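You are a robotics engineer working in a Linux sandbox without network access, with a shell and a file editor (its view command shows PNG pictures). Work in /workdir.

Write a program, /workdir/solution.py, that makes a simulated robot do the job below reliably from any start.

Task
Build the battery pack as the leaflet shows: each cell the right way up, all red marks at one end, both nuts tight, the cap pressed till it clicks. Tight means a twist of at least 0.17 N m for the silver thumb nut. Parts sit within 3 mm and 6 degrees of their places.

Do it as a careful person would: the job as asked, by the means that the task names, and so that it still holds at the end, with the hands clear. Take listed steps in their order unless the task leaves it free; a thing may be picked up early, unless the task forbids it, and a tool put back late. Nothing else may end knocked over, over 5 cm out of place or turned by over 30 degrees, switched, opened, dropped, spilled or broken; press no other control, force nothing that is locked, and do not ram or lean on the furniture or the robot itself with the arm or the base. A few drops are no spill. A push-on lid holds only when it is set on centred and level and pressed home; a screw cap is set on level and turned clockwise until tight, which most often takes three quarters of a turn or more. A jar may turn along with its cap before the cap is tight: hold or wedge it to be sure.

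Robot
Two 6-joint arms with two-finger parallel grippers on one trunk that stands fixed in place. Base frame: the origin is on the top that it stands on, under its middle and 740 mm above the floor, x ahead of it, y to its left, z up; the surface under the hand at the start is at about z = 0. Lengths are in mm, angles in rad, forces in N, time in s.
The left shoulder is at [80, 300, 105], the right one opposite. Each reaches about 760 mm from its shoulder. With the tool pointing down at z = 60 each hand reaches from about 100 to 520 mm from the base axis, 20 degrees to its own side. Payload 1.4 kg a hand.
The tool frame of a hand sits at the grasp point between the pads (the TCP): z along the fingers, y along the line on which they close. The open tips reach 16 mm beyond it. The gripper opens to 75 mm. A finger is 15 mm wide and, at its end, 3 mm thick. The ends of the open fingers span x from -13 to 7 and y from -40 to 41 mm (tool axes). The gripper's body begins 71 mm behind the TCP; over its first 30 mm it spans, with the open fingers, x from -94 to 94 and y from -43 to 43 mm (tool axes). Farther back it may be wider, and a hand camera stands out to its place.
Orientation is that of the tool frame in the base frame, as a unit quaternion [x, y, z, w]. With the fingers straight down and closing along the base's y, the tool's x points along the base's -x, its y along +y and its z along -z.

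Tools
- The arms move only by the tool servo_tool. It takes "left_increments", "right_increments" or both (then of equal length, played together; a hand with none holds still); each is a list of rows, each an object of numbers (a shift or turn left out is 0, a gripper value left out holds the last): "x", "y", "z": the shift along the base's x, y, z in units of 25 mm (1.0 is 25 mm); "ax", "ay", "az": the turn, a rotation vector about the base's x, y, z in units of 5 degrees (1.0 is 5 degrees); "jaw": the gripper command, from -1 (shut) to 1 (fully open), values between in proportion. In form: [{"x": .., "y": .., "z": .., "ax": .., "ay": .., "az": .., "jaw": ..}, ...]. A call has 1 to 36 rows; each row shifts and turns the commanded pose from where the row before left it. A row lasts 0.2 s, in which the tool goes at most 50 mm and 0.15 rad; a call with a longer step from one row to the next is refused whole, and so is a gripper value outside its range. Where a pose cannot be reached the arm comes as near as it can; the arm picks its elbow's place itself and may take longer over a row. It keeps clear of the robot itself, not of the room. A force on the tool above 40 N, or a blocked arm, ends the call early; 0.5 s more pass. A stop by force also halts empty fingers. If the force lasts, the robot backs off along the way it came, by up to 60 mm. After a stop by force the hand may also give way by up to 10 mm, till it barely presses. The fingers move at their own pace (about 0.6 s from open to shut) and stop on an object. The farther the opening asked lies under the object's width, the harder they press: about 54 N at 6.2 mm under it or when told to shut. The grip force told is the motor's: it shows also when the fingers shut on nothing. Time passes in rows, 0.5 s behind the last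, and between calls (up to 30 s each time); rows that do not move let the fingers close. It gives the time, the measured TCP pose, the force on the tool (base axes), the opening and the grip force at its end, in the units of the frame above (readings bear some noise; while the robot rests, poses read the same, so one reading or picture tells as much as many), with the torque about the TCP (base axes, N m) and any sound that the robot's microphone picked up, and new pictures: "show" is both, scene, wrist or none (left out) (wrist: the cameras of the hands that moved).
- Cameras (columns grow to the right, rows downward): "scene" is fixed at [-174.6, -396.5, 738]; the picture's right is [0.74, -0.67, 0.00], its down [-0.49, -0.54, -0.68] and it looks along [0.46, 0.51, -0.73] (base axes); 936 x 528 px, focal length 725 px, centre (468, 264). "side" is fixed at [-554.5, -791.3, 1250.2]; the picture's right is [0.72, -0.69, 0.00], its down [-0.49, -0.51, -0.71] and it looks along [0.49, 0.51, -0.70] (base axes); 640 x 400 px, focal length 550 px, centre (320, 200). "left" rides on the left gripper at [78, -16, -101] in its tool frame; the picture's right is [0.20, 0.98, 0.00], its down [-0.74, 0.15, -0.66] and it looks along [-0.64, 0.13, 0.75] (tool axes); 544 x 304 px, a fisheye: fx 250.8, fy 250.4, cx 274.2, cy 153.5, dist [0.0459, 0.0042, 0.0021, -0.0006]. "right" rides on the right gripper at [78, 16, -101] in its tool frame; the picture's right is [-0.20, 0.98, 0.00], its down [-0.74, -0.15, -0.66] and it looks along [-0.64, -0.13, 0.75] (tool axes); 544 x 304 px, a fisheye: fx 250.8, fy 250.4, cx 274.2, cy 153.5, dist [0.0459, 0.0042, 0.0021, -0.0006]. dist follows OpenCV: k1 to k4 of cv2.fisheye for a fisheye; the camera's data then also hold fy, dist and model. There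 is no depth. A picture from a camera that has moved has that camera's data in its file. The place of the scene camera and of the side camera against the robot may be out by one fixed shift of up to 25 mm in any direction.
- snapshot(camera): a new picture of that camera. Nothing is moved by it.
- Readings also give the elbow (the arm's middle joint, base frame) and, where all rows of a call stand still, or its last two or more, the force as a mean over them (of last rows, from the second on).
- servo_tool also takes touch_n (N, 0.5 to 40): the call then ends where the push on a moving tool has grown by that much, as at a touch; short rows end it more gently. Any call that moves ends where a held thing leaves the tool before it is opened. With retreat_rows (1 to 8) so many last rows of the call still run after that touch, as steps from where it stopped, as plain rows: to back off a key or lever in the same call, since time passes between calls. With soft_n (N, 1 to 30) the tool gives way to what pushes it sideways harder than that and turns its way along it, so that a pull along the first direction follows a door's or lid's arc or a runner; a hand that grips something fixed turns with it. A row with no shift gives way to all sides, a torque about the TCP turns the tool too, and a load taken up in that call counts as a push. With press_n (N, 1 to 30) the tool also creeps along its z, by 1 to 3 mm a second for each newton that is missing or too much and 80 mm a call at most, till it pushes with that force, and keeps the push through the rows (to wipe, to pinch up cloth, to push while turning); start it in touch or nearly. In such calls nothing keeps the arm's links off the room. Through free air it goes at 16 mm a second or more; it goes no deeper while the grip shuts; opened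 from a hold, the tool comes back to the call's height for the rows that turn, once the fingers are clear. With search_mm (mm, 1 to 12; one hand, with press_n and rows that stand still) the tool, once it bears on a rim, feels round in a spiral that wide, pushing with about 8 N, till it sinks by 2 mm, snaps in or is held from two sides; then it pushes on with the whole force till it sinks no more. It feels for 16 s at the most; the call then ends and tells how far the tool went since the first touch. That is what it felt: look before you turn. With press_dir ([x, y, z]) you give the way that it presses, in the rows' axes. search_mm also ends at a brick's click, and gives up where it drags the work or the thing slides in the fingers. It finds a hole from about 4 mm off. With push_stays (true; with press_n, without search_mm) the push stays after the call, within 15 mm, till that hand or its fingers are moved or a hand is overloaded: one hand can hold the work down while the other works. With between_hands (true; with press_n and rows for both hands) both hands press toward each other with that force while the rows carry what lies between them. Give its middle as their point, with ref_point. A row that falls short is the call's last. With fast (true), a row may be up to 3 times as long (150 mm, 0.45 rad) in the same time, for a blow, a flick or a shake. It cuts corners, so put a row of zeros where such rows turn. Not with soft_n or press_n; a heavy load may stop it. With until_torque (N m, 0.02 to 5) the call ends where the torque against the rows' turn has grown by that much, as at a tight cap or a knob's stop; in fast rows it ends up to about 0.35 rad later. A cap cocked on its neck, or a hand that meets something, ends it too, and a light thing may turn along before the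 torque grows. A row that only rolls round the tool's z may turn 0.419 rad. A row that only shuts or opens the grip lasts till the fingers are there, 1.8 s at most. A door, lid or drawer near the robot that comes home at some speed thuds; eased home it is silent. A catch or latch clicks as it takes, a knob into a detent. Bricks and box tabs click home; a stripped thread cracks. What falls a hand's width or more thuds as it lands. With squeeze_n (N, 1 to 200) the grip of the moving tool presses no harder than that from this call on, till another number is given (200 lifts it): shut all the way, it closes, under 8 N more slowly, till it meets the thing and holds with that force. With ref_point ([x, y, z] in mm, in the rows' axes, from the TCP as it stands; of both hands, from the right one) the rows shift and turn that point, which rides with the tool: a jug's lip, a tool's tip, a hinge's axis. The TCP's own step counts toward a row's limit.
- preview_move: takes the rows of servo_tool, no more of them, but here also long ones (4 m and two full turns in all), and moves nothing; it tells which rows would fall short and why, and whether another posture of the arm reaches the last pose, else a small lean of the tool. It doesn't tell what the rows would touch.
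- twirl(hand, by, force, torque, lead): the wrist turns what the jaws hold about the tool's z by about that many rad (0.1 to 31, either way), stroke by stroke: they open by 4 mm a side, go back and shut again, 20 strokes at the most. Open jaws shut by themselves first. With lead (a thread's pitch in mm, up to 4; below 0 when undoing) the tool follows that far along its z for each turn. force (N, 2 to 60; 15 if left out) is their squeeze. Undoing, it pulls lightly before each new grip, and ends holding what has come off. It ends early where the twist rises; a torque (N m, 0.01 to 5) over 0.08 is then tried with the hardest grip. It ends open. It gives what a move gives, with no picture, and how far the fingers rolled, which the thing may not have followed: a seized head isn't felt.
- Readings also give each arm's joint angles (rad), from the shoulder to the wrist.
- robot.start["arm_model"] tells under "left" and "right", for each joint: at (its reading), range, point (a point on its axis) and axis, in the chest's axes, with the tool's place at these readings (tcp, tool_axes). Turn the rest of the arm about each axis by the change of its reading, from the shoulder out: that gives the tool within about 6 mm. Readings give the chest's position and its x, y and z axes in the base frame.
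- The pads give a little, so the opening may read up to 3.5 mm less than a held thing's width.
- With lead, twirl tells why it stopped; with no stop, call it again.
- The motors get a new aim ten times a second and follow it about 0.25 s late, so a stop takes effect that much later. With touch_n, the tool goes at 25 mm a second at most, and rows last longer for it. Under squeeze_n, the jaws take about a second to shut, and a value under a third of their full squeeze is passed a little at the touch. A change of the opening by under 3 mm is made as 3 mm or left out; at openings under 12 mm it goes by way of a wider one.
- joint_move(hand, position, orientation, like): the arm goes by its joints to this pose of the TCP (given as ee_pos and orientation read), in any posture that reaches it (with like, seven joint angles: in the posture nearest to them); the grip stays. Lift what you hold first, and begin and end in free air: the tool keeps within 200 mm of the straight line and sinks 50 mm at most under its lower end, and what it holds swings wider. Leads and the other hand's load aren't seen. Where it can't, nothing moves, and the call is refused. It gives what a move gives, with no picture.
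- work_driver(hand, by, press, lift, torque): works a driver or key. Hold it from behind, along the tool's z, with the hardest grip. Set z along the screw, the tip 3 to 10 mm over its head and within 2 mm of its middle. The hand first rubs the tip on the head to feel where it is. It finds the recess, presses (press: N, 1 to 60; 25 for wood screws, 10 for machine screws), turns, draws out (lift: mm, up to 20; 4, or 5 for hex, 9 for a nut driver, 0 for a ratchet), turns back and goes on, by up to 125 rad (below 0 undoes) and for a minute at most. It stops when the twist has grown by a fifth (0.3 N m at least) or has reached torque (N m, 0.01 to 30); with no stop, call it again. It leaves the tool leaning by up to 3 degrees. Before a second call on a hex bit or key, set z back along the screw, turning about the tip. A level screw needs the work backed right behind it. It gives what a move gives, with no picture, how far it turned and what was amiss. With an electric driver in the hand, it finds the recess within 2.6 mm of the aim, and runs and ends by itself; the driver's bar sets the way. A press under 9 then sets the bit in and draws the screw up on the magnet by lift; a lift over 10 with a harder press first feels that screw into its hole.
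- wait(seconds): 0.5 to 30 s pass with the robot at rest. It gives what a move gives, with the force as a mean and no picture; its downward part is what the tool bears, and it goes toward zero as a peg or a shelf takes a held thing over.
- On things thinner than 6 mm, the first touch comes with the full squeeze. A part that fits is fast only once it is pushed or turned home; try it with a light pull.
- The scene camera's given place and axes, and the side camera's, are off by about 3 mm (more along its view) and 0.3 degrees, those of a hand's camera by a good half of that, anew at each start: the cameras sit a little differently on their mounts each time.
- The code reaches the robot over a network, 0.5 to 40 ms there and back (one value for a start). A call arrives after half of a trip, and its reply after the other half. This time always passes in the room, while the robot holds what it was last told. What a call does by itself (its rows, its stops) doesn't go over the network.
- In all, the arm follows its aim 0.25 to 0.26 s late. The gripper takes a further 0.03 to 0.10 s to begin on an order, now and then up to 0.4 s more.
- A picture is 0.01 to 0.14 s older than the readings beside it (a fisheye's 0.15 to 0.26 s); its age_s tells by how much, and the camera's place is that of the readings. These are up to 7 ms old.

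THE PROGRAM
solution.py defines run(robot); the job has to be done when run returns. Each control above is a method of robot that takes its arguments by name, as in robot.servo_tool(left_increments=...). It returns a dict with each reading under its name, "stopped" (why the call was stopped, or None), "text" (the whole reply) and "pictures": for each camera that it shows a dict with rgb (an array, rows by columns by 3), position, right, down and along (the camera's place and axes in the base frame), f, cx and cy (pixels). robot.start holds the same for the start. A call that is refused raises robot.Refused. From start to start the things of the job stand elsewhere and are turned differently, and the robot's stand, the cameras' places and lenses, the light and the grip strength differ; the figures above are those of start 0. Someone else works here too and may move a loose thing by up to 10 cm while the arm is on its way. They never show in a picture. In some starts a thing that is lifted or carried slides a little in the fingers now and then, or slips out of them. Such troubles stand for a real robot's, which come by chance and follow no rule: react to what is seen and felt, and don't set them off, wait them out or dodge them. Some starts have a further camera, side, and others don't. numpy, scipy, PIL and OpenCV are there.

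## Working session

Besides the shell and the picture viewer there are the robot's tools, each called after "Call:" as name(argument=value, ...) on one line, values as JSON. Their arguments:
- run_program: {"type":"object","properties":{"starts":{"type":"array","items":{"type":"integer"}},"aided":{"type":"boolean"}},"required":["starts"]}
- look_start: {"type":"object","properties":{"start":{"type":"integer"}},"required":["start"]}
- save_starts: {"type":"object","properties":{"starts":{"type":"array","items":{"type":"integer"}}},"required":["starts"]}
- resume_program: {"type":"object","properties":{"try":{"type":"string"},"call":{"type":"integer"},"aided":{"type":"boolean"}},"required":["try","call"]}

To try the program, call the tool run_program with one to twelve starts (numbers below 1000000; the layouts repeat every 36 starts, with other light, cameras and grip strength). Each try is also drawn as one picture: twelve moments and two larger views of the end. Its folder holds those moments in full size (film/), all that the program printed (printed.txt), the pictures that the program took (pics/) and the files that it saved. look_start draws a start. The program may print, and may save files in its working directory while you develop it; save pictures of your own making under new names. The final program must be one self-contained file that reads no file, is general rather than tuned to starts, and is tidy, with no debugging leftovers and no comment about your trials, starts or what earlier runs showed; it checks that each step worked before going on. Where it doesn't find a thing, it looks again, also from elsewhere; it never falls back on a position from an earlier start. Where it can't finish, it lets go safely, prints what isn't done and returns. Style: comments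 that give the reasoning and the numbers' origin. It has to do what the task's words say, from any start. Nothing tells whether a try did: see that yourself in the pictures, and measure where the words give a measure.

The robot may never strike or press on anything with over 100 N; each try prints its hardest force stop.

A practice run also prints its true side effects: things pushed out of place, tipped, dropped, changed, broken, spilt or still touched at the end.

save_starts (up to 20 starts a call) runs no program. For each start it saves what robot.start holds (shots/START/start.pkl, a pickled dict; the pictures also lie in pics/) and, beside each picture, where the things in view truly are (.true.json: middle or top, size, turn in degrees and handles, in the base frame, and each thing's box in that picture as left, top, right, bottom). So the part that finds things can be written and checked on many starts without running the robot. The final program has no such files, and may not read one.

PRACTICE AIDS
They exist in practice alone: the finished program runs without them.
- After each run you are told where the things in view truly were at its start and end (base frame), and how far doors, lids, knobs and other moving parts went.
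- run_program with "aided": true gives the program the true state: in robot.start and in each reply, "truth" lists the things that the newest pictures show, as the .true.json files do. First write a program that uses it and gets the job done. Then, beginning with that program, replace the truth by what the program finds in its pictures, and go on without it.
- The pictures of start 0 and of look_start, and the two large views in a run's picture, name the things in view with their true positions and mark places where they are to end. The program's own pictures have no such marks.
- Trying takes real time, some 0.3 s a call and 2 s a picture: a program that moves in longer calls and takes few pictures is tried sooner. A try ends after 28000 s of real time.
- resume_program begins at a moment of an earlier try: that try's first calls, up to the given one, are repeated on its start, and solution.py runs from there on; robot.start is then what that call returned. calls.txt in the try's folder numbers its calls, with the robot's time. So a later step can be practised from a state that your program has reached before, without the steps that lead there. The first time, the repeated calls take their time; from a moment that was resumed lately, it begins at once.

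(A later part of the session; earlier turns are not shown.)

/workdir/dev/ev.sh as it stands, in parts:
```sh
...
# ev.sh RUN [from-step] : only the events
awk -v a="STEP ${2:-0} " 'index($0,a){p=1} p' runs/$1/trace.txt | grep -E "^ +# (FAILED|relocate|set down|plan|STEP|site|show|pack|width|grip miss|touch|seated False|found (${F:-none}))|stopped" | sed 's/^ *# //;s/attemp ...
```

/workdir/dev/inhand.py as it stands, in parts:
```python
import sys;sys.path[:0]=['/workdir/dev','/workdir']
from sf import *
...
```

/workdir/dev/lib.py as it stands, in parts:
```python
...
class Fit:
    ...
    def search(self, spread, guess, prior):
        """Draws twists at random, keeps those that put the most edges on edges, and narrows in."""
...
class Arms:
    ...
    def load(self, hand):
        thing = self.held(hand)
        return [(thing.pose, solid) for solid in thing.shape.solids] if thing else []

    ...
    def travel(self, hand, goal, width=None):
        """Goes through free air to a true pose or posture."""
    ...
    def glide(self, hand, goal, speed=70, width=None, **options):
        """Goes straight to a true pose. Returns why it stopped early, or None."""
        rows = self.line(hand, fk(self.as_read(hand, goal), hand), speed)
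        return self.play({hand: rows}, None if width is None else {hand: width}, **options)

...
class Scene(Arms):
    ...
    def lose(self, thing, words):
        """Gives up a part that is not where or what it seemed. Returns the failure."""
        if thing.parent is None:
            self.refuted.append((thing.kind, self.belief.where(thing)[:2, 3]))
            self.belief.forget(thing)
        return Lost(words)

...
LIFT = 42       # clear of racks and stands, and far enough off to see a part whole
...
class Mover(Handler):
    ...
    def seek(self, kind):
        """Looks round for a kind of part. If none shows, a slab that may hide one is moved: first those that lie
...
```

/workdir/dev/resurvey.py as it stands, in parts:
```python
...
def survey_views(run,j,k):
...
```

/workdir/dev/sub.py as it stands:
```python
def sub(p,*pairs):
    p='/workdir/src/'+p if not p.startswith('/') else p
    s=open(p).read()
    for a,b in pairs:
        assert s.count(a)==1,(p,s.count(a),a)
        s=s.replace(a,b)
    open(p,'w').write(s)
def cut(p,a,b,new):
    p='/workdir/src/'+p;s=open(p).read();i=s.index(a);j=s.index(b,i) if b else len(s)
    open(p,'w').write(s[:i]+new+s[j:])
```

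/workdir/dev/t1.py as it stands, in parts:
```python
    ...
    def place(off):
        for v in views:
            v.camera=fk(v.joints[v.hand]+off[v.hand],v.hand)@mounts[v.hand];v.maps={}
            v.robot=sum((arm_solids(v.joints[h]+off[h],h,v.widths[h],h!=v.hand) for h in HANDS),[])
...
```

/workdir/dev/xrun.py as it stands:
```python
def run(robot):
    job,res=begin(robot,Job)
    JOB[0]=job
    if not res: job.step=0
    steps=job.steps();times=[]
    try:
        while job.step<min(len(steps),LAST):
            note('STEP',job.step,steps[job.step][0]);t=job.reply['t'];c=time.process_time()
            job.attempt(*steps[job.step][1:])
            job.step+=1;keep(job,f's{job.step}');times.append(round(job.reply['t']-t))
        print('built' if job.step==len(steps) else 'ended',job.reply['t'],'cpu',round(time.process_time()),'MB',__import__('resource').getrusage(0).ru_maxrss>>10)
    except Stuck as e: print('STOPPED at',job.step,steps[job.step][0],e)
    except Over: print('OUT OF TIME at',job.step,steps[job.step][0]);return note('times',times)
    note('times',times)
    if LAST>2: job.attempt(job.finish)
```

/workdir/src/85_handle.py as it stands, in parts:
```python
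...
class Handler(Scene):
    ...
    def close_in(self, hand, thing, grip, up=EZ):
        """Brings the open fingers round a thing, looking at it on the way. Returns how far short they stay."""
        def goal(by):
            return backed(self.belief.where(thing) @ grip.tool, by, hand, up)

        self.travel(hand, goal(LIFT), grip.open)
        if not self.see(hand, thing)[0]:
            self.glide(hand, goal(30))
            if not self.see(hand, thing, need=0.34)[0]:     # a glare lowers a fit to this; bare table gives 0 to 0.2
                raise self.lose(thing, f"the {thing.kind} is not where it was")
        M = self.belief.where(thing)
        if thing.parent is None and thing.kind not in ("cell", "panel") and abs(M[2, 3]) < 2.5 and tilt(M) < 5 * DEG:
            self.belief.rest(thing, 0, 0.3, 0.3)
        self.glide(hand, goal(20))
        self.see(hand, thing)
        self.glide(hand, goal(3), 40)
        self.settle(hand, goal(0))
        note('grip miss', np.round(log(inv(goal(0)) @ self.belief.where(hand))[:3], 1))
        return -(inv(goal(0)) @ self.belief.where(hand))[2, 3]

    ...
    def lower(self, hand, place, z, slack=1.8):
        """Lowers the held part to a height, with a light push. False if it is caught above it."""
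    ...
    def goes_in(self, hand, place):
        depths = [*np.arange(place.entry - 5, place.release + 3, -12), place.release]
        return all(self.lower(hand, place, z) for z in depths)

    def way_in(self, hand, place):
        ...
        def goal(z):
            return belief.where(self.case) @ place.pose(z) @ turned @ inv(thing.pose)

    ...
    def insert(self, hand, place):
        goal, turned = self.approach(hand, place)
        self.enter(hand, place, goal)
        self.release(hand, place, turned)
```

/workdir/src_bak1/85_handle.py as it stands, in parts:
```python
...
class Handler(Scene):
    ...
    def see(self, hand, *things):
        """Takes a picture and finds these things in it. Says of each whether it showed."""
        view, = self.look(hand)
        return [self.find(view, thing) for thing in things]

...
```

```bash
cd /workdir && cat > /tmp/e4.py <<'E'
import sys;sys.path.insert(0,'/workdir/dev')
from sub import *
sub('85_handle.py',('''        return all(self.lower(hand, place, z) for z in depths)
''','''        # A panel's height in the hand is unsure by some 3 mm, and nothing catches it once it is in its slot.
        return all(self.lower(hand, place, z, 6 if place.kind == "panel" and z < 20 else 1.8) for z in depths)
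'''))
E
./py /tmp/e4.py; sed -n 655,1075p runs/047_start35/trace.txt | sed 's/attempt>//;s/fit>//;s/bring>//' | grep -E "^ +#" | grep -v found | cut -c6-100 | tr '\n' ';' | sed 's/ sd\[[^]]*\]//g' | cut -c1-9000
```

```text
STEP 12 put in the frame at x 0, y 0 of the case;plan frame left 0.19 pitch 8 [-4.  0. 16.];fit129 l frame q0.23 n134 BAD d[-9.9, 8.3, -0.1] [-0.2, -0.0, -1.0];fit130 l frame q0.26 n133 BAD d[-10.0, 8.2, -0.2] [-0.2, -0.2, -1.1];FAILED the frame is not where it was;pack 0.76 [-0.1  -1.13  0.75 -0.    0.01  0.  ];plan frame left 2.36 pitch 8 [38.  0. 16.];fit131 l frame q0.79 n96 ok d[0.2, -0.3, 0.8] [-0.1, -0.2, -0.2];fit132 l frame q0.78 n102 ok d[0.4, 0.5, 0.4] [0.1, 0.1, 0.1];grip miss [-0.7 -0.6 -1. ];width 57.1 of 58;fit133 l frame q0.75 n99 ok d[-0.4, 0.1, 0.6] [0.1, 0.5, -0.0];fit134 l case q0.83 n34 ok d[-0.1, 0.4, -0.5] [-0.1, 0.0, 0.1];fit135 l cell q0.00 n0 BAD d[0.0, 0.0, 0.0] [0.0, 0.0, 0.0];fit136 l cell q0.67 n42 ok d[0.8, -0.1, -0.3] [-0.1, 0.3, 0.0];fit137 l cell q0.68 n27 ok d[0.0, 0.1, 0.3] [0.0, -0.1, -0.0];fit138 l cell q0.82 n29 ok d[-0.2, -0.2, -0.2] [-0.1, 0.2, -0.0];fit139 l cell q0.74 n33 ok d[-0.3, -0.0, -0.3] [0.1, -0.2, -0.0];fit140 l cell q0.00 n0 BAD d[0.0, 0.0, 0.0] [0.0, 0.0, 0.0];fit141 l cell q0.00 n0 BAD d[0.0, 0.0, 0.0] [0.0, 0.0, 0.0];fit142 l cell q0.00 n0 BAD d[0.0, 0.0, 0.0] [0.0, 0.0, 0.0];fit143 l frame q0.75 n99 ok d[-0.1, -0.0, 0.2] [-0.0, 0.0, 0.0];fit144 l case q0.00 n0 BAD d[0.0, 0.0, 0.0] [0.0, 0.0, 0.0];fit145 l cell q0.00 n0 BAD d[0.0, 0.0, 0.0] [0.0, 0.0, 0.0];fit146 l cell q0.00 n0 BAD d[0.0, 0.0, 0.0] [0.0, 0.0, 0.0];fit147 l cell q0.00 n0 BAD d[0.0, 0.0, 0.0] [0.0, 0.0, 0.0];fit148 l cell q0.00 n0 BAD d[0.0, 0.0, 0.0] [0.0, 0.0, 0.0];fit149 l cell q0.00 n0 BAD d[0.0, 0.0, 0.0] [0.0, 0.0, 0.0];fit150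 l cell q0.00 n0 BAD d[0.0, 0.0, 0.0] [0.0, 0.0, 0.0];fit151 l cell q0.00 n0 BAD d[0.0, 0.0, 0.0] [0.0, 0.0, 0.0];fit152 l cell q0.00 n0 BAD d[0.0, 0.0, 0.0] [0.0, 0.0, 0.0];fit153 l frame q0.74 n99 ok d[-0.0, -0.0, 0.1] [0.0, -0.1, 0.0];hover [0.3 0.2 0. ];lower 98 [-0.8  0.3 -1.6];lower 86 [-1.   0.4 -1.4];lower 74 [-1.5  0.4 -0.8];lower 63 [-1.5  0.9  2.2];fit154 l case q0.00 n0 BAD d[0.0, 0.0, 0.0] [0.0, 0.0, 0.0];fit155 l cell q0.00 n0 BAD d[0.0, 0.0, 0.0] [0.0, 0.0, 0.0];fit156 l cell q0.00 n0 BAD d[0.0, 0.0, 0.0] [0.0, 0.0, 0.0];fit157 l cell q0.00 n0 BAD d[0.0, 0.0, 0.0] [0.0, 0.0, 0.0];fit158 l cell q0.00 n0 BAD d[0.0, 0.0, 0.0] [0.0, 0.0, 0.0];fit159 l cell q0.00 n0 BAD d[0.0, 0.0, 0.0] [0.0, 0.0, 0.0];fit160 l cell q0.00 n0 BAD d[0.0, 0.0, 0.0] [0.0, 0.0, 0.0];fit161 l cell q0.00 n0 BAD d[0.0, 0.0, 0.0] [0.0, 0.0, 0.0];fit162 l cell q0.00 n0 BAD d[0.0, 0.0, 0.0] [0.0, 0.0, 0.0];fit163 l frame q0.74 n99 ok d[-0.1, 0.0, 0.3] [0.0, 0.2, 0.0];hover [-0.2 -0.6 -0.2];lower 98 [-0.9  0.7 -1.2];lower 86 [-0.7  0.5 -2. ];lower 74 [-0.9 -0.2 -2.7];lower 63 [-0.9  0.5  1.9];fit164 l case q0.00 n0 BAD d[0.0, 0.0, 0.0] [0.0, 0.0, 0.0];fit165 l cell q0.00 n0 BAD d[0.0, 0.0, 0.0] [0.0, 0.0, 0.0];fit166 l cell q0.00 n0 BAD d[0.0, 0.0, 0.0] [0.0, 0.0, 0.0];fit167 l cell q0.00 n0 BAD d[0.0, 0.0, 0.0] [0.0, 0.0, 0.0];fit168 l cell q0.00 n0 BAD d[0.0, 0.0, 0.0] [0.0, 0.0, 0.0];fit169 l cell q0.00 n0 BAD d[0.0, 0.0, 0.0] [0.0, 0.0, 0.0];fit170 l cell q0.00 n0 BAD d[0.0, 0.0, 0.0] [0.0, 0.0, 0.0];fit171 l cell q0.00 n0 BAD d[0.0, 0.0, 0.0] [0.0, 0.0, 0.0];fit172 l cell q0.00 n0 BAD d[0.0, 0.0, 0.0] [0.0, 0.0, 0.0];fit173 l frame q0.72 n99 ok d[-0.1, 0.0, 0.1] [0.0, -0.0, 0.0];hover [ 0.8  0.  -0.4];lower 98 [-1.1  0.5 -3.9];lower 86 [-1.   0.2 -1.9];lower 74 [-0.7  1.3 -2. ];lower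 63 [-1.1  0.6  2. ];fit174 l case q0.00 n0 BAD d[0.0, 0.0, 0.0] [0.0, 0.0, 0.0];fit175 l cell q0.00 n0 BAD d[0.0, 0.0, 0.0] [0.0, 0.0, 0.0];fit176 l cell q0.00 n0 BAD d[0.0, 0.0, 0.0] [0.0, 0.0, 0.0];fit177 l cell q0.00 n0 BAD d[0.0, 0.0, 0.0] [0.0, 0.0, 0.0];fit178 l cell q0.00 n0 BAD d[0.0, 0.0, 0.0] [0.0, 0.0, 0.0];fit179 l cell q0.00 n0 BAD d[0.0, 0.0, 0.0] [0.0, 0.0, 0.0];fit180 l cell q0.00 n0 BAD d[0.0, 0.0, 0.0] [0.0, 0.0, 0.0];fit181 l cell q0.00 n0 BAD d[0.0, 0.0, 0.0] [0.0, 0.0, 0.0];fit182 l cell q0.00 n0 BAD d[0.0, 0.0, 0.0] [0.0, 0.0, 0.0];fit183 l frame q0.72 n99 ok d[-0.1, 0.0, 0.1] [0.0, -0.0, 0.0];FAILED the frame does not go in;relocate frame left 0 [39. -0. 16.];set down [280. 360.   0.] 30;fit184 l frame q0.81 n99 ok d[-0.1, 0.0, 0.2] [0.0, 0.0, 0.0];height 0.2;fit185 l frame q0.83 n94 ok d[-0.9, 0.2, -1.0] [0.1, 0.4, -0.2];plan frame left 0.82 pitch 8 [10.  0. 16.];fit186 l frame q0.84 n126 ok d[-0.0, -0.0, -0.6] [0.1, 0.4, 0.1];fit187 l frame q0.85 n128 ok d[-0.8, 0.1, -0.4] [0.1, 0.4, 0.0];grip miss [-0.7 -0.2 -0.7];width 57.1 of 58;fit188 l frame q0.71 n121 ok d[-0.4, 0.0, -0.1] [0.1, 0.9, 0.1];fit189 l case q0.82 n30 ok d[-0.1, 0.0, -0.4] [-0.1, 0.0, 0.0];fit190 l cell q0.66 n25 ok d[0.0, 0.1, -0.0] [0.1, -0.1, 0.0];fit191 l cell q0.87 n18 ok d[0.1, -0.1, 0.5] [-0.1, -0.0, 0.0];fit192 l cell q0.64 n49 ok d[0.3, -0.1, -0.0] [-0.1, 0.2, 0.0];fit193 l cell q0.00 n0 BAD d[0.0, 0.0, 0.0] [0.0, 0.0, 0.0];fit194 l cell q0.00 n0 BAD d[0.0, 0.0, 0.0] [0.0, 0.0, 0.0];fit195 l cell q0.60 n45 ok d[-0.2, 0.0, -0.2] [0.0, -0.1, -0.0];fit196 l cell q0.57 n30 BAD d[-0.2, 0.0, 0.4] [-0.1, 0.0, 0.0];fit197 l cell q0.86 n26 ok d[-0.1, -0.2, 0.3] [-0.0, 0.1, -0.0];fit198 l frame q0.67 n121 ok d[0.1, 0.0, 0.0] [0.0, -0.2, -0.0];fit199 l case q0.00 n0 BAD d[0.0, 0.0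, 0.0] [0.0, 0.0, 0.0];fit200 l cell q0.00 n0 BAD d[0.0, 0.0, 0.0] [0.0, 0.0, 0.0];fit201 l cell q0.00 n0 BAD d[0.0, 0.0, 0.0] [0.0, 0.0, 0.0];fit202 l cell q0.00 n0 BAD d[0.0, 0.0, 0.0] [0.0, 0.0, 0.0];fit203 l cell q0.00 n0 BAD d[0.0, 0.0, 0.0] [0.0, 0.0, 0.0];fit204 l cell q0.00 n0 BAD d[0.0, 0.0, 0.0] [0.0, 0.0, 0.0];fit205 l cell q0.00 n0 BAD d[0.0, 0.0, 0.0] [0.0, 0.0, 0.0];fit206 l cell q0.00 n0 BAD d[0.0, 0.0, 0.0] [0.0, 0.0, 0.0];fit207 l cell q0.00 n0 BAD d[0.0, 0.0, 0.0] [0.0, 0.0, 0.0];fit208 l frame q0.61 n121 ok d[0.0, 0.0, 0.0] [-0.0, 0.0, -0.0];hover [ 0.7 -0.2  0.8];lower 98 [-0.7  1.  -1.7];lower 86 [-0.8  1.1 -2.1];lower 74 [-0.8  1.2 -3.3];lower 63 [-0.8 -0.3  2.3];fit209 l case q0.00 n0 BAD d[0.0, 0.0, 0.0] [0.0, 0.0, 0.0];fit210 l cell q0.00 n0 BAD d[0.0, 0.0, 0.0] [0.0, 0.0, 0.0];fit211 l cell q0.00 n0 BAD d[0.0, 0.0, 0.0] [0.0, 0.0, 0.0];fit212 l cell q0.00 n0 BAD d[0.0, 0.0, 0.0] [0.0, 0.0, 0.0];fit213 l cell q0.00 n0 BAD d[0.0, 0.0, 0.0] [0.0, 0.0, 0.0];fit214 l cell q0.00 n0 BAD d[0.0, 0.0, 0.0] [0.0, 0.0, 0.0];fit215 l cell q0.00 n0 BAD d[0.0, 0.0, 0.0] [0.0, 0.0, 0.0];fit216 l cell q0.00 n0 BAD d[0.0, 0.0, 0.0] [0.0, 0.0, 0.0];fit217 l cell q0.00 n0 BAD d[0.0, 0.0, 0.0] [0.0, 0.0, 0.0];fit218 l frame q0.63 n121 ok d[-0.0, 0.0, -0.1] [-0.1, -0.3, -0.0];hover [0.2 0.  0.1];lower 98 [-0.6  0.2  0.1];lower 86 [-0.7  0.1 -1.8];lower 74 [-1.5  0.3 -3.5];lower 63 [-0.8 -0.2  2. ];fit219 l case q0.00 n0 BAD d[0.0, 0.0, 0.0] [0.0, 0.0, 0.0];fit220 l cell q0.00 n0 BAD d[0.0, 0.0, 0.0] [0.0, 0.0, 0.0];fit221 l cell q0.00 n0 BAD d[0.0, 0.0, 0.0] [0.0, 0.0, 0.0];fit222 l cell q0.00 n0 BAD d[0.0, 0.0, 0.0] [0.0, 0.0, 0.0];fit223 l cell q0.00 n0 BAD d[0.0, 0.0, 0.0] [0.0, 0.0, 0.0];fit224 l cell q0.00 n0 BAD d[0.0, 0.0, 0.0] [0.0, 0.0, 0.0];fit225 l cell q0.00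 n0 BAD d[0.0, 0.0, 0.0] [0.0, 0.0, 0.0];fit226 l cell q0.00 n0 BAD d[0.0, 0.0, 0.0] [0.0, 0.0, 0.0];fit227 l cell q0.00 n0 BAD d[0.0, 0.0, 0.0] [0.0, 0.0, 0.0];fit228 l frame q0.62 n121 ok d[0.0, 0.0, 0.0] [-0.0, 0.0, -0.0];hover [ 0.1 -0.4  0. ];lower 98 [-0.5  2.1  0. ];lower 86 [-0.7  0.8 -2.7];lower 74 [-1.4  0.6 -2.4];lower 63 [-1.5  0.3  2. ];fit229 l case q0.00 n0 BAD d[0.0, 0.0, 0.0] [0.0, 0.0, 0.0];fit230 l cell q0.00 n0 BAD d[0.0, 0.0, 0.0] [0.0, 0.0, 0.0];fit231 l cell q0.00 n0 BAD d[0.0, 0.0, 0.0] [0.0, 0.0, 0.0];fit232 l cell q0.00 n0 BAD d[0.0, 0.0, 0.0] [0.0, 0.0, 0.0];fit233 l cell q0.00 n0 BAD d[0.0, 0.0, 0.0] [0.0, 0.0, 0.0];fit234 l cell q0.00 n0 BAD d[0.0, 0.0, 0.0] [0.0, 0.0, 0.0];fit235 l cell q0.00 n0 BAD d[0.0, 0.0, 0.0] [0.0, 0.0, 0.0];fit236 l cell q0.00 n0 BAD d[0.0, 0.0, 0.0] [0.0, 0.0, 0.0];fit237 l cell q0.00 n0 BAD d[0.0, 0.0, 0.0] [0.0, 0.0, 0.0];fit238 l frame q0.63 n121 ok d[-0.0, 0.0, 0.0] [-0.0, 0.2, -0.0];FAILED the frame does not go in;relocate frame left 0 [12. -0. 16.];set down [280. 360.   0.] 60;fit239 l frame q0.61 n121 ok d[-0.0, 0.0, 0.0] [0.0, 0.0, 0.0];height 0.0;fit240 l frame q0.84 n126 ok d[-0.0, 1.0, -0.7] [0.2, 0.3, 0.0];plan frame left 0.22 pitch 8 [-4.  0. 16.];fit241 l frame q0.84 n135 ok d[-0.9, -0.4, -0.1] [0.1, 0.2, -0.2];fit242 l frame q0.76 n143 ok d[-0.4, 0.2, -0.3] [0.2, 0.2, 0.0];grip miss [-0.9 -0.9 -1. ];width 57.1 of 58;fit243 l frame q0.61 n138 ok d[-0.1, 0.1, 0.1] [0.4, 0.4, -0.1];fit244 l case q0.66 n23 ok d[0.3, -0.1, 0.3] [-0.1, -0.0, 0.0];fit245 l cell q0.64 n27 ok d[-0.0, -0.1, 0.4] [-0.1, -0.0, 0.0];fit246 l cell q0.61 n25 ok d[0.1, 0.1, 0.1] [0.0, -0.1, -0.0];fit247 l cell q0.76 n30 ok d[-0.0, -0.1, -0.4] [0.1, -0.1, -0.0];fit248 l cell q0.79 n27 ok d[-0.1, 0.0, -0.4] [0.0, 0.0, -0.0];fit249 l cell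 q0.62 n29 ok d[-0.2, 0.1, 0.5] [0.0, 0.0, -0.0];fit250 l cell q0.61 n44 ok d[-0.1, -0.0, -0.1] [0.0, -0.1, -0.0];fit251 l cell q0.67 n45 ok d[0.1, 0.0, -0.1] [-0.1, 0.2, 0.0];fit252 l cell q0.67 n24 ok d[-0.2, -0
```

```bash
cd /workdir && ./py - <<'E'
import re,glob,collections,numpy as np
R=collections.defaultdict(list)
for f in sorted(glob.glob('runs/04[2-7]_*/trace.txt')):
    kind=None
    L=open(f).read().split('\n')
    for i,l in enumerate(L):
        m=re.search(r'STEP \d+ put in the ([a-z ]+) at',l)
        if m: kind=m[1]
        m=re.search(r'# lower ([\d.]+) \[(.*)\]',l)
        if m:
            z=float(m[1]);r=[float(x) for x in m[2].split()]
            if (kind,z) in (('frame',63),('board',81.2),('cover',84.5),('panel',12),('red plate',69.3),('blue plate',69.3),('black plate',69.3),('nut',99),('cell',21)):
                F=re.search(r'F\[(.*?)\]',L[i-1])[1].split(',')[2]
                R[kind].append((r[2],int(F),f.split('/')[1]))
for k,v in R.items():
    z=np.array([x[0] for x in v]);print(k,len(z),np.percentile(z,[0,5,25,50,75,95,100]).round(1))
    print('   ',[(a,b,c[1:3]+'_'+c[9:]) for a,b,c in v if a>1.3][:40])
E
```

```text
panel 77 [-2.  -1.6 -0.5 -0.2  0.8  2.5 13.5]
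    [(13.5, 13, '42_19'), (3.1, 6, '43_29'), (1.7, 3, '43_29'), (1.6, 5, '43_30'), (1.9, 3, '43_34'), (1.4, 3, '47_35'), (3.1, 6, '47_72'), (2.5, 4, '47_72'), (2.5, 4, '47_72'), (1.4, 3, '47_72'), (1.5, 4, '47_72'), (1.8, 4, '47_82')]
cell 284 [-3.8 -3.  -2.2 -1.7 -1.2 -0.3  5.3]
    [(4.9, 6, '42_15'), (4.4, 6, '42_15'), (4.5, 4, '42_15'), (5.3, 6, '43_58')]
frame 43 [0.  0.2 0.7 1.1 1.6 2.2 2.4]
    [(1.9, 3, '42_13'), (1.5, 4, '42_13'), (1.5, 4, '42_18'), (1.4, 3, '43_27'), (2.2, 3, '47_35'), (1.9, 4, '47_35'), (2.0, 2, '47_35'), (2.3, 3, '47_35'), (2.0, 3, '47_35'), (2.0, 2, '47_35'), (2.0, 3, '47_35'), (2.4, 2, '47_35'), (1.8, 4, '47_35'), (1.7, 2, '47_72'), (1.6, 2, '47_77'), (1.4, 0, '47_79'), (1.4, 3, '47_80')]
red plate 68 [-0.6 -0.5  0.3  2.   3.5  4.4  4.4]
    [(3.7, 1, '42_13'), (3.5, 2, '42_13'), (3.4, 4, '42_13'), (4.4, 2, '42_15'), (4.4, 5, '42_16'), (4.4, 6, '42_16'), (3.5, 3, '42_18'), (3.5, 3, '42_18'), (3.5, 3, '42_18'), (3.4, 5, '42_19'), (3.4, 3, '42_19'), (3.2, 4, '42_19'), (4.4, 4, '42_21'), (4.0, 2, '42_21'), (4.2, 5, '42_21'), (3.9, 8, '42_21'), (4.3, 3, '42_21'), (3.9, 5, '42_21'), (3.9, 4, '43_26'), (3.5, 4, '43_27'), (2.8, 4, '43_30'), (3.8, 4, '43_31'), (3.5, 5, '43_32'), (3.7, 3, '43_32'), (3.5, 9, '43_32'), (3.2, 5, '43_58'), (3.2, 5, '47_72'), (3.9, 4, '47_73'), (3.2, 2, '47_75'), (3.4, 5, '47_75'), (3.4, 4, '47_75'), (3.4, 4, '47_75'), (3.3, 5, '47_78'), (4.4, 4, '47_79')]
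blue plate 69 [-0.6 -0.2  0.3  2.2  3.8  5.3  6.5]
    [(3.1, 2, '42_13'), (6.5, 5, '42_15'), (6.3, 4, '42_15'), (6.1, 5, '42_15'), (2.2, 3, '42_15'), (2.2, 2, '42_15'), (1.9, 3, '42_15'), (2.2, 5, '42_15'), (5.2, 6, '42_15'), (2.2, 3, '42_15'), (5.1, 4, '42_15'), (2.2, 3, '42_15'), (5.0, 5, '42_15'), (1.8, 3, '42_15'), (5.3, 5, '42_15'), (1.7, 3, '42_15'), (3.0, 4, '42_16'), (4.1, 5, '42_18'), (3.9, 4, '42_18'), (3.2, 5, '42_21'), (3.1, 3, '42_21'), (3.7, 6, '42_23'), (3.7, 4, '43_29'), (3.8, 5, '43_33'), (4.0, 5, '43_33'), (1.6, 1, '43_34'), (4.1, 5, '47_35'), (4.4, 6, '47_35'), (4.3, 6, '47_35'), (4.3, 5, '47_35'), (4.6, 6, '47_35'), (4.4, 5, '47_35'), (3.6, 6, '47_72'), (3.7, 5, '47_73'), (2.8, 5, '47_73'), (3.7, 6, '47_75'), (4.2, 1, '47_75'), (3.5, 5, '47_80'), (3.3, 4, '47_80'), (1.4, 1, '47_81')]
black plate 102 [-0.5  0.   0.7  3.1  3.8  6.5  7.2]
    [(4.5, 4, '42_13'), (4.5, 7, '42_13'), (4.8, 4, '42_16'), (3.0, 3, '42_16'), (1.8, 3, '42_16'), (3.3, 3, '42_17'), (6.0, 7, '42_17'), (2.5, 3, '42_17'), (6.3, 4, '42_17'), (2.4, 4, '42_17'), (6.2, 6, '42_17'), (6.6, 5, '42_17'), (6.3, 6, '42_17'), (3.1, 1, '42_17'), (6.5, 6, '42_17'), (3.2, 4, '42_17'), (2.6, -1, '42_17'), (5.8, 5, '42_17'), (7.2, 5, '42_17'), (2.7, -1, '42_17'), (3.4, 3, '42_17'), (3.1, 2, '42_17'), (6.5, 5, '42_17'), (7.0, 7, '42_17'), (6.5, 4, '42_17'), (6.3, 7, '42_17'), (6.5, 4, '42_17'), (2.8, 3, '42_17'), (2.7, 2, '42_17'), (3.6, 3, '42_17'), (3.4, 5, '42_18'), (3.9, 5, '42_21'), (2.9, 2, '43_30'), (4.3, 6, '43_30'), (2.7, 2, '43_32'), (2.9, 4, '43_32'), (2.7, 0, '43_32'), (3.5, 2, '43_32'), (3.7, 3, '43_32'), (3.2, 3, '43_32')]
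board 33 [-1.5 -1.1 -0.4 -0.1  0.4  0.7  1.2]
    []
cover 33 [-1.2 -0.7 -0.2  0.2  0.5  1.7  1.9]
    [(1.9, 1, '42_16'), (1.8, 1, '42_16'), (1.6, 3, '43_34')]
nut 235 [-1.5 -0.4  0.6  2.8  3.3  3.7  4.2]
    [(1.4, 5, '42_13'), (3.0, 3, '42_13'), (3.7, 5, '42_13'), (3.3, 6, '42_13'), (3.5, 5, '42_13'), (3.5, 3, '42_13'), (2.2, 4, '42_14'), (1.5, 3, '42_14'), (2.2, 4, '42_15'), (1.8, 4, '42_16'), (2.9, 4, '42_17'), (2.8, 5, '42_18'), (3.9, 4, '42_18'), (1.9, 5, '42_19'), (2.3, 5, '42_21'), (2.7, 3, '42_21'), (2.2, 4, '42_23'), (1.8, 2, '42_23'), (2.6, 1, '43_24'), (2.2, 6, '43_24'), (3.6, 4, '43_24'), (3.4, 6, '43_25'), (3.2, 6, '43_25'), (3.9, 3, '43_26'), (1.9, 3, '43_26'), (2.1, 3, '43_26'), (3.1, 6, '43_27'), (2.2, 4, '43_27'), (3.4, 4, '43_28'), (3.6, 5, '43_28'), (3.4, 4, '43_28'), (3.1, 6, '43_28'), (3.3, 4, '43_28'), (3.5, 7, '43_28'), (3.3, 4, '43_28'), (3.3, 2, '43_28'), (3.4, 4, '43_28'), (3.3, 5, '43_28'), (3.2, 4, '43_28'), (3.3, 3, '43_28')]
```

```bash
cd /workdir && cat > /tmp/e5.py <<'E'
import sys;sys.path.insert(0,'/workdir/dev')
from sub import *
sub('85_handle.py',('''        # A panel's height in the hand is unsure by some 3 mm, and nothing catches it once it is in its slot.
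        return all(self.lower(hand, place, z, 6 if place.kind == "panel" and z < 20 else 1.8) for z in depths)
''','''        # A large part's height in the hand is unsure by up to 3 mm. That is allowed for once it is well in.
        return all(self.lower(hand, place, z, 4 if z < place.entry - 15 else 1.8) for z in depths)
'''))
E
./py /tmp/e5.py; sed -n 96,132p runs/047_start77/trace.txt | sed 's/attempt>//;s/fit>//;s/bring>//;s/site_case>//g;s/put_aside>relocate>//' | cut -c1-130; sed -n 1066,1097p runs/047_start72/trace.txt | sed 's/attempt>//;s/fit>//;s/bring>//' | cut -c1-130; sed -n 684,700p runs/047_start82/trace.txt | cut -c1-100;  grep -n -A30 "FAILED no hand" runs/047_start82/trace.txt | tail -8 | cut -c1-100
```

```text
55 t115.5 set_down>glide n4  l[143.0, 110.5, 23.8] F[0, 0, 2] w23.4  
   # height 0.7
56 t116.7 set_down>jaws n2  l[142.8, 110.9, 23.2] F[0, 1, 0] w35.4  
57 t118.0 set_down>withdraw>glide n4  l[143.3, 112.3, 63.7] F[0, 0, -1] w35.4  
58 t118.7 set_down>see>look n1 {'show': 'wrist'} l[143.1, 112.1, 63.6] F[1, 0, 0] w35.4  
   # fit9 l nut q0.72 n52 ok d[-0.6, 0.3, 0.4] [-0.1, -0.0, 0.0] sd[3.1, 2.7, 2.7]
   # relocate nut left 1.5 [ 1.  1. 19.]
59 t124.1 take>close_in>travel n15  l[184.6, -1.1, 69.5] F[0, 0, -1] w35.4  
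60 t124.9 take>close_in>see>look n1 {'show': 'wrist'} l[184.5, -1.0, 69.3] F[0, 1, -1] w35.4  
   # fit10 l nut q0.78 n52 ok d[1.2, 0.7, -3.7] [0.4, -0.5, 0.0] sd[3.5, 3.6, 4.9]
61 t125.8 take>close_in>glide n2  l[184.9, -1.4, 44.2] F[-1, 1, 0] w35.4  
62 t126.5 take>close_in>see>look n1 {'show': 'wrist'} l[184.9, -0.9, 43.5] F[0, 0, 0] w35.4  
   # fit11 l nut q0.00 n58 BAD d[-0.0, 0.0, -0.0] [-0.0, -0.0, 0.0] sd[1.2, 1.4, 2.4]
63 t127.7 take>close_in>glide n3  l[185.3, -1.5, 26.6] F[0, 1, 0] w35.4  
64 t128.4 take>close_in>settle n1  l[184.5, -1.1, 23.4] F[0, 0, 0] w35.4  
65 t129.1 take>close_in>settle n1  l[184.2, 0.0, 21.6] F[0, 2, 0] w35.4  
66 t129.8 take>close_in>settle n1  l[184.5, 0.2, 21.1] F[0, 0, -1] w35.4  
67 t130.6 take>close_in>settle n1  l[185.9, -0.6, 20.7] F[-1, 3, -1] w35.4  
68 t131.3 take>close_in>settle n1  l[184.6, -0.8, 21.0] F[0, 2, -1] w35.4  
   # grip miss [-0.3 -0.3  0.9]
69 t132.4 take>shut>jaws n2 {'squeeze_n': 200} l[184.4, -0.6, 21.3] F[1, 0, 0] w0.0  
   # width 0.0 of 23.5
   # FAILED the fingers missed the nut
70 t133.5 back_off>jaws n2  l[184.9, -1.4, 22.2] F[0, 1, 0] w12.0  
71 t134.8 back_off>withdraw>glide n4  l[184.7, -0.1, 61.5] F[0, 0, -1] w12.0  
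72 t141.9 back_off>park>travel n31  l[252.9, 356.9, 232.3] F[0, -1, -3] w12.0  
   # site 34.0 1.1
   # relocate nut left 1.6 [-4.  0. 20.]
73 t149.1 take>close_in>travel n15  l[176.1, 4.0, 66.8] F[0, 2, -1] w35.0  
74 t149.8 take>close_in>see>look n1 {'show': 'wrist'} l[176.1, 4.0, 66.9] F[0, 2, 0] w35.0  
   # fit12 l nut q0.00 n59 BAD d[0.0, 0.0, 0.0] [-0.0, -0.0, -0.0] sd[2.8, 1.8, 2.6]
75 t150.6 take>close_in>glide n1  l[176.2, 3.5, 55.5] F[-1, 3, 0] w35.0  
76 t151.3 take>close_in>see>look n1 {'show': 'wrist'} l[176.5, 3.9, 55.3] F[-1, 1, 0] w35.0  
   # fit13 l nut q0.00 n59 BAD d[-0.0, -0.0, -0.0] [0.0, 0.0, -0.0] sd[2.8, 1.8, 2.5]
   # FAILED the nut is not where it was
77 t152.5 back_off>jaws n2  l[176.4, 4.0, 55.3] F[0, 1, 0] w47.0  
78 t153.8 back_off>withdraw>glide n4  l[176.7, 5.5, 96.3] F[2, -4, 0] w47.0  
   # grip miss [ 0.4  0.8 -0.3]
654 t1116.6 fetch>take>shut>jaws n2 {'squeeze_n': 200} r[171.3, -172.9, 19.3] F[1, 0, 0] w57.3  
   # width 57.3 of 58
655 t1117.9 fetch>take>withdraw>glide n4  r[170.8, -174.1, 56.6] F[0, 0, -1] w57.3  
656 t1118.7 fetch>take>see>look n1 {'show': 'wrist'} r[170.8, -174.1, 56.5] F[0, 1, 0] w57.3  
   # fit154 r frame q0.63 n138 ok d[-0.2, 0.1, -0.3] [-0.2, -0.2, -0.2] sd[0.9, 0.3, 0.8]
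657 t1121.4 insert>approach>travel n9  r[293.7, 14.4, 136.4] F[-2, -5, -3] w57.3  
658 t1122.1 insert>approach>see>look n1 {'show': 'wrist'} r[293.7, 14.5, 136.5] F[-2, -1, -2] w57.3  
   # fit155 r case q0.17 n21 BAD d[0.0, 0.6, 0.1] [0.0, -0.0, 0.1] sd[1.3, 1.2, 1.1]
   # fit156 r cell q0.16 n26 BAD d[-0.3, 0.2, -0.2] [-0.0, -0.0, 0.0] sd[1.3, 1.5, 1.8]
   # fit157 r cell q0.00 n29 BAD d[-0.0, 0.0, 0.0] [-0.0, 0.0, 0.0] sd[1.3, 1.2, 1.7]
   # fit158 r cell q0.04 n42 BAD d[0.5, 0.2, -0.5] [-0.1, -0.0, -0.0] sd[1.4, 1.2, 1.8]
   # fit159 r cell q0.41 n26 BAD d[0.7, -0.9, -0.5] [-0.1, -0.0, -0.1] sd[1.5, 1.2, 1.8]
   # fit160 r cell q0.00 n37 BAD d[0.0, 0.0, 0.0] [0.0, 0.0, -0.0] sd[1.2, 1.2, 1.7]
   # fit161 r cell q0.17 n29 BAD d[-0.6, 0.1, -0.5] [0.0, -0.0, -0.0] sd[1.3, 1.2, 1.7]
   # fit162 r cell q0.00 n32 BAD d[0.0, -0.0, 0.0] [0.0, -0.0, -0.0] sd[1.2, 1.2, 1.7]
   # fit163 r cell q0.00 n47 BAD d[-0.0, 0.0, 0.0] [-0.0, -0.0, 0.0] sd[1.2, 1.4, 1.8]
   # fit164 r frame q0.55 n138 ok d[0.0, 0.0, -0.0] [-0.1, -0.1, 0.0] sd[0.4, 0.2, 0.5]
659 t1124.2 insert>approach>travel n6  r[161.0, 15.1, 135.5] F[2, 4, 1] w57.3  
660 t1125.0 insert>approach>see>look n1 {'show': 'wrist'} r[160.9, 15.1, 134.6] F[1, 1, -1] w57.3  
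   # fit165 r case q0.20 n65 BAD d[8.1, 0.5, 0.5] [0.7, 0.9, -0.4] sd[1.4, 1.1, 1.1]
   # fit166 r cell q0.17 n6 BAD d[-0.0, -0.1, 0.1] [0.0, 0.0, 0.0] sd[1.2, 1.6, 1.8]
   # fit167 r cell q0.06 n18 BAD d[0.1, 0.2, -0.2] [-0.0, 0.0, -0.0] sd[1.1, 1.4, 1.7]
   # fit168 r cell q0.04 n43 BAD d[1.4, 0.4, -0.1] [-0.1, 0.0, -0.1] sd[1.4, 1.4, 1.8]
   # fit169 r cell q0.30 n24 BAD d[0.7, -0.2, -0.1] [-0.0, -0.0, -0.1] sd[1.3, 1.6, 1.8]
   # fit170 r cell q0.13 n21 BAD d[-0.2, -0.0, -0.2] [-0.0, 0.0, 0.0] sd[1.2, 1.2, 1.7]
   # fit171 r cell q0.23 n30 BAD d[-1.1, 0.2, -0.9] [0.0, -0.1, -0.1] sd[1.5, 1.2, 1.7]
   # fit172 r cell q0.13 n47 BAD d[-1.1, 0.3, -1.1] [-0.1, 0.1, 0.0] sd[1.4, 1.2, 1.7]
   # fit173 r cell q0.00 n23 BAD d[-0.0, -0.0, -0.0] [-0.0, 0.0, 0.0] sd[1.4, 1.3, 1.8]
   # fit174 r frame q0.52 n138 ok d[0.0, 0.0, -0.1] [0.0, 0.0, 0.0] sd[0.4, 0.2, 0.5]
   # FAILED the case is not where it was
661 t1126.6 back_off>withdraw>glide n4  r[159.5, 14.0, 171.7] F[-1, -1, -2] w57.3  
   # seated True [0.3 0.3 0.2] [-0.6 -3.4  0.1]
   # STEP 14 put in the blue plate at x 0, y 0 of the case
   # relocate blue plate None inf None
   # FAILED no hand can get at the blue plate
390 t599.3 attempt>back_off>jaws n2  l[311.8, 24.7, 123.6] F[0, 0, -1] w53.6  
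391 t600.6 attempt>back_off>withdraw>glide n4  l[311.5, 24.7, 164.0] F[0, 0, -1] w53.6  
392 t605.4 attempt>back_off>park>travel n20  l[272.6, 347.7, 237.1] F[0, -1, 2] w53.6  
393 t607.2 attempt>survey>look_round>travel n6  l[393.9, 297.0, 219.9] F[-3, 1, -1] w53.6  
394 t609.0 attempt>survey>look_round>travel n6  r[396.8, -302.1, 223.5] F[-5, -1, -4] w66.2  
395 t614.3 attempt>survey>look_round>both n24  l[421.9, 238.4, 235.1] F[1, 0, 0] w0.0 r[436.9, -356.
396 t615.1 attempt>survey>look_round>look n1 {'show': 'wrist'} l[421.9, 238.4, 235.1] F[1, 0, 1] w0.
397 t616.8 attempt>survey>look_round>both n6  l[337.4, 336.3, 230.6] F[3, 1, 2] w0.0 r[348.3, -251.1
398 t617.5 attempt>survey>look_round>look n1 {'show': 'wrist'} l[337.5, 336.2, 230.6] F[1, 0, 1] w0.
399 t619.6 attempt>survey>look_round>both n8  l[329.9, 546.4, 237.0] F[2, 3, 1] w0.0 r[336.6, -37.4,
400 t620.4 attempt>survey>look_round>look n1 {'show': 'wrist'} l[330.1, 546.3, 236.9] F[0, -1, -1] w
401 t624.3 attempt>survey>look_round>both n17  l[267.1, 109.8, 230.3] F[1, 0, 0] w0.0 r[283.7, -489.
402 t625.0 attempt>survey>look_round>look n1 {'show': 'wrist'} l[267.1, 109.8, 230.2] F[0, 0, 1] w0.
710-412 t644.6 attempt>survey>look_round>both n8  l[261.2, 514.7, 231.5] F[-1, -1, -1] w0.0 r[241.5,
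711-413 t645.4 attempt>survey>look_round>look n1 {'show': 'wrist'} l[261.3, 514.6, 231.5] F[1, 0, 0]
712-414 t647.1 attempt>survey>look_round>both n6  l[209.5, 648.9, 238.6] F[-4, -4, -4] w0.0 r[195.1,
713-415 t647.8 attempt>survey>look_round>look n1 {'show': 'wrist'} l[209.2, 649.2, 239.0] F[-1, -1, 
714-416 t652.1 attempt>survey>look_round>both n19  l[264.6, 351.7, 234.1] F[0, 1, 2] w0.0 r[262.4, -
715-   # pack 0.99 [ 0.03 -0.5  -0.66 -0.    0.   -0.  ]
716-   # found cover [437.  -7.  -4.] 111 2 0.87
717-   # found cap [ 254. -107.   -1.] 145 1 0.74
```

```bash
cd /workdir && ./py - <<'E'
import re,glob,collections,numpy as np
n=0
for f in sorted(glob.glob('runs/04[2-7]_*/trace.txt')):
    L=open(f).read().split('\n')
    for i,l in enumerate(L):
        if 'close_in>see>look' in l and 'fit' in L[i+1]:
            k=i+1
            while L[k].startswith('   #') and 'fit' in L[k]: k+=1
            if 'close_in>glide' in L[k] and ('close_in>see' not in L[k+1]):
                n+=1
                if 'BAD' in L[i+1]:
                    nxt=next((x.strip() for x in L[k:k+14] if re.search('# (width|FAILED|span|shove)',x)),'')
                    print(f.split('/')[1],L[i+1].strip()[:34],nxt)
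print(n)
E
```

```text
043_start27 # fit247 l nut q0.42 n58 BAD d[0.1 # width 22.2 of 23.5
043_start29 # fit62 r cell q0.43 n21 BAD d[-0. # width 16.9 of 18
043_start31 # fit121 r cell q0.66 n13 BAD d[-0 # width 16.9 of 18
043_start33 # fit229 r nut q0.39 n58 BAD d[0.4 # width 23.5 of 23.5
043_start33 # fit292 r nut q0.45 n58 BAD d[-0. # width 22.1 of 23.5
047_start72 # fit291 l case q0.42 n129 BAD d[- # span 312 532
047_start74 # fit105 r cell q0.42 n20 BAD d[0. # width 16.9 of 18
047_start77 # fit11 l nut q0.00 n58 BAD d[-0.0 # width 0.0 of 23.5
047_start77 # fit116 r cell q0.37 n21 BAD d[0. # width 16.8 of 18
1019
```

```bash
cd /workdir && cat > /tmp/e6.py <<'E'
import sys;sys.path.insert(0,'/workdir/dev')
from sub import *
sub('85_handle.py',('''        self.travel(hand, goal(LIFT), grip.open)
        if not self.see(hand, thing)[0]:
            self.glide(hand, goal(30))
            if not self.see(hand, thing, need=0.34)[0]:     # a glare lowers a fit to this; bare table gives 0 to 0.2
                raise self.lose(thing, f"the {thing.kind} is not where it was")
''','''        def sight():
            if not self.see(hand, thing)[0]:
                self.glide(hand, goal(30))
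                if not self.see(hand, thing, need=0.34)[0]:     # a glare lowers a fit to this; bare table gives 0 to 0.2
                    raise self.lose(thing, f"the {thing.kind} is not where it was")

        self.travel(hand, goal(LIFT), grip.open)
        sight()
'''),('''        self.glide(hand, goal(20))
        self.see(hand, thing)
''','''        self.glide(hand, goal(20))
        sight()
'''))
E
./py /tmp/e6.py; python3 build.py dev/harness.py dev/xrun.py dev/all.py; ./py dev/resurvey.py 047_start35 12 2 2>&1 | tail -12
```

```text
2590 lines
    j,views=replay(sys.argv[1],int(sys.argv[2]),int(sys.argv[3]),sys.argv[4:])
            ~~~~~~^^^^^^^^^^^^^^^^^^^^^^^^^^^^^^^^^^^^^^^^^^^^^^^^^^^^^^^^^^^^
  File "/workdir/dev/resurvey.py", line 19, in replay
    lib.note=print;t=time.time();j.survey();print('cpu',round(time.time()-t));return j,views
                                 ~~~~~~~~^^
  File "/workdir/dev/lib.py", line 1692, in survey
    self.add_parts(mosaics, COUNTS, LOOKS)
    ~~~~~~~~~~~~~~^^^^^^^^^^^^^^^^^^^^^^^^
  File "/workdir/dev/lib.py", line 1681, in add_parts
    self.haunts += [M[:2, 3]] * (not small and merit > 0.6)
                   ~~~~~~~~~~~^~~~~~~~~~~~~~~~~~~~~~~~~~~~~
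TypeError: can't multiply sequence by non-int of type 'numpy.bool'
```

```bash
cd /workdir && cat > /tmp/e7.py <<'E'
import sys;sys.path.insert(0,'/workdir/dev')
from sub import *
sub('70_scene.py',('''                    self.haunts += [M[:2, 3]] * (not small and merit > 0.6)
''','''                    if merit > 0.6 and not small:
                        self.haunts.append(M[:2, 3])
'''))
E
./py /tmp/e7.py; python3 build.py dev/harness.py dev/xrun.py dev/all.py; ./py dev/resurvey.py 047_start35 12 2 2>&1 | tail -12; ./py - <<'E'
import sys;sys.path[:0]=['/workdir/dev','/workdir']
from resurvey import *
j=load('047_start79/keep/*_s14.pkl');views=survey_views('047_start79',j,1);j.look_round=lambda:views
lib.note=lambda *a:None
def pa(t,site=None): print('put aside',t.kind);return False
j.put_aside=pa;j.missing['blue plate']=1
j.seek('blue plate');print(j.missing)
E
```

```text
2591 lines
pack 0.76 [-0.26 -0.54  0.56 -0.01  0.01  0.  ]
found frame [207. 309.   3.] 29 1 0.97
found cover [ 420. -196.   -1.] 97 3 0.84
found board [ 238. -380.   11.] -158 10 0.71
found nut [ 257. -132.   -1.] 0 1 0.87
found cap [ 342. -196.   -3.] 90 0 0.81
found nut [236. -32.  -0.] 0 1 0.72
found red plate [ 278. -191.   -1.] 158 1 0.63
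found black plate [329. 262.  -2.] 162 0 0.53
found blue plate [440. -61.  -5.] 150 1 0.46
cpu 16
put aside cover
put aside board
{'case': 0, 'cell': 0, 'panel': 0, 'frame': 0, 'board': 0, 'cover': 0, 'red plate': 0, 'black plate': 0, 'blue plate': 2, 'nut': 0, 'cap': 0}
```

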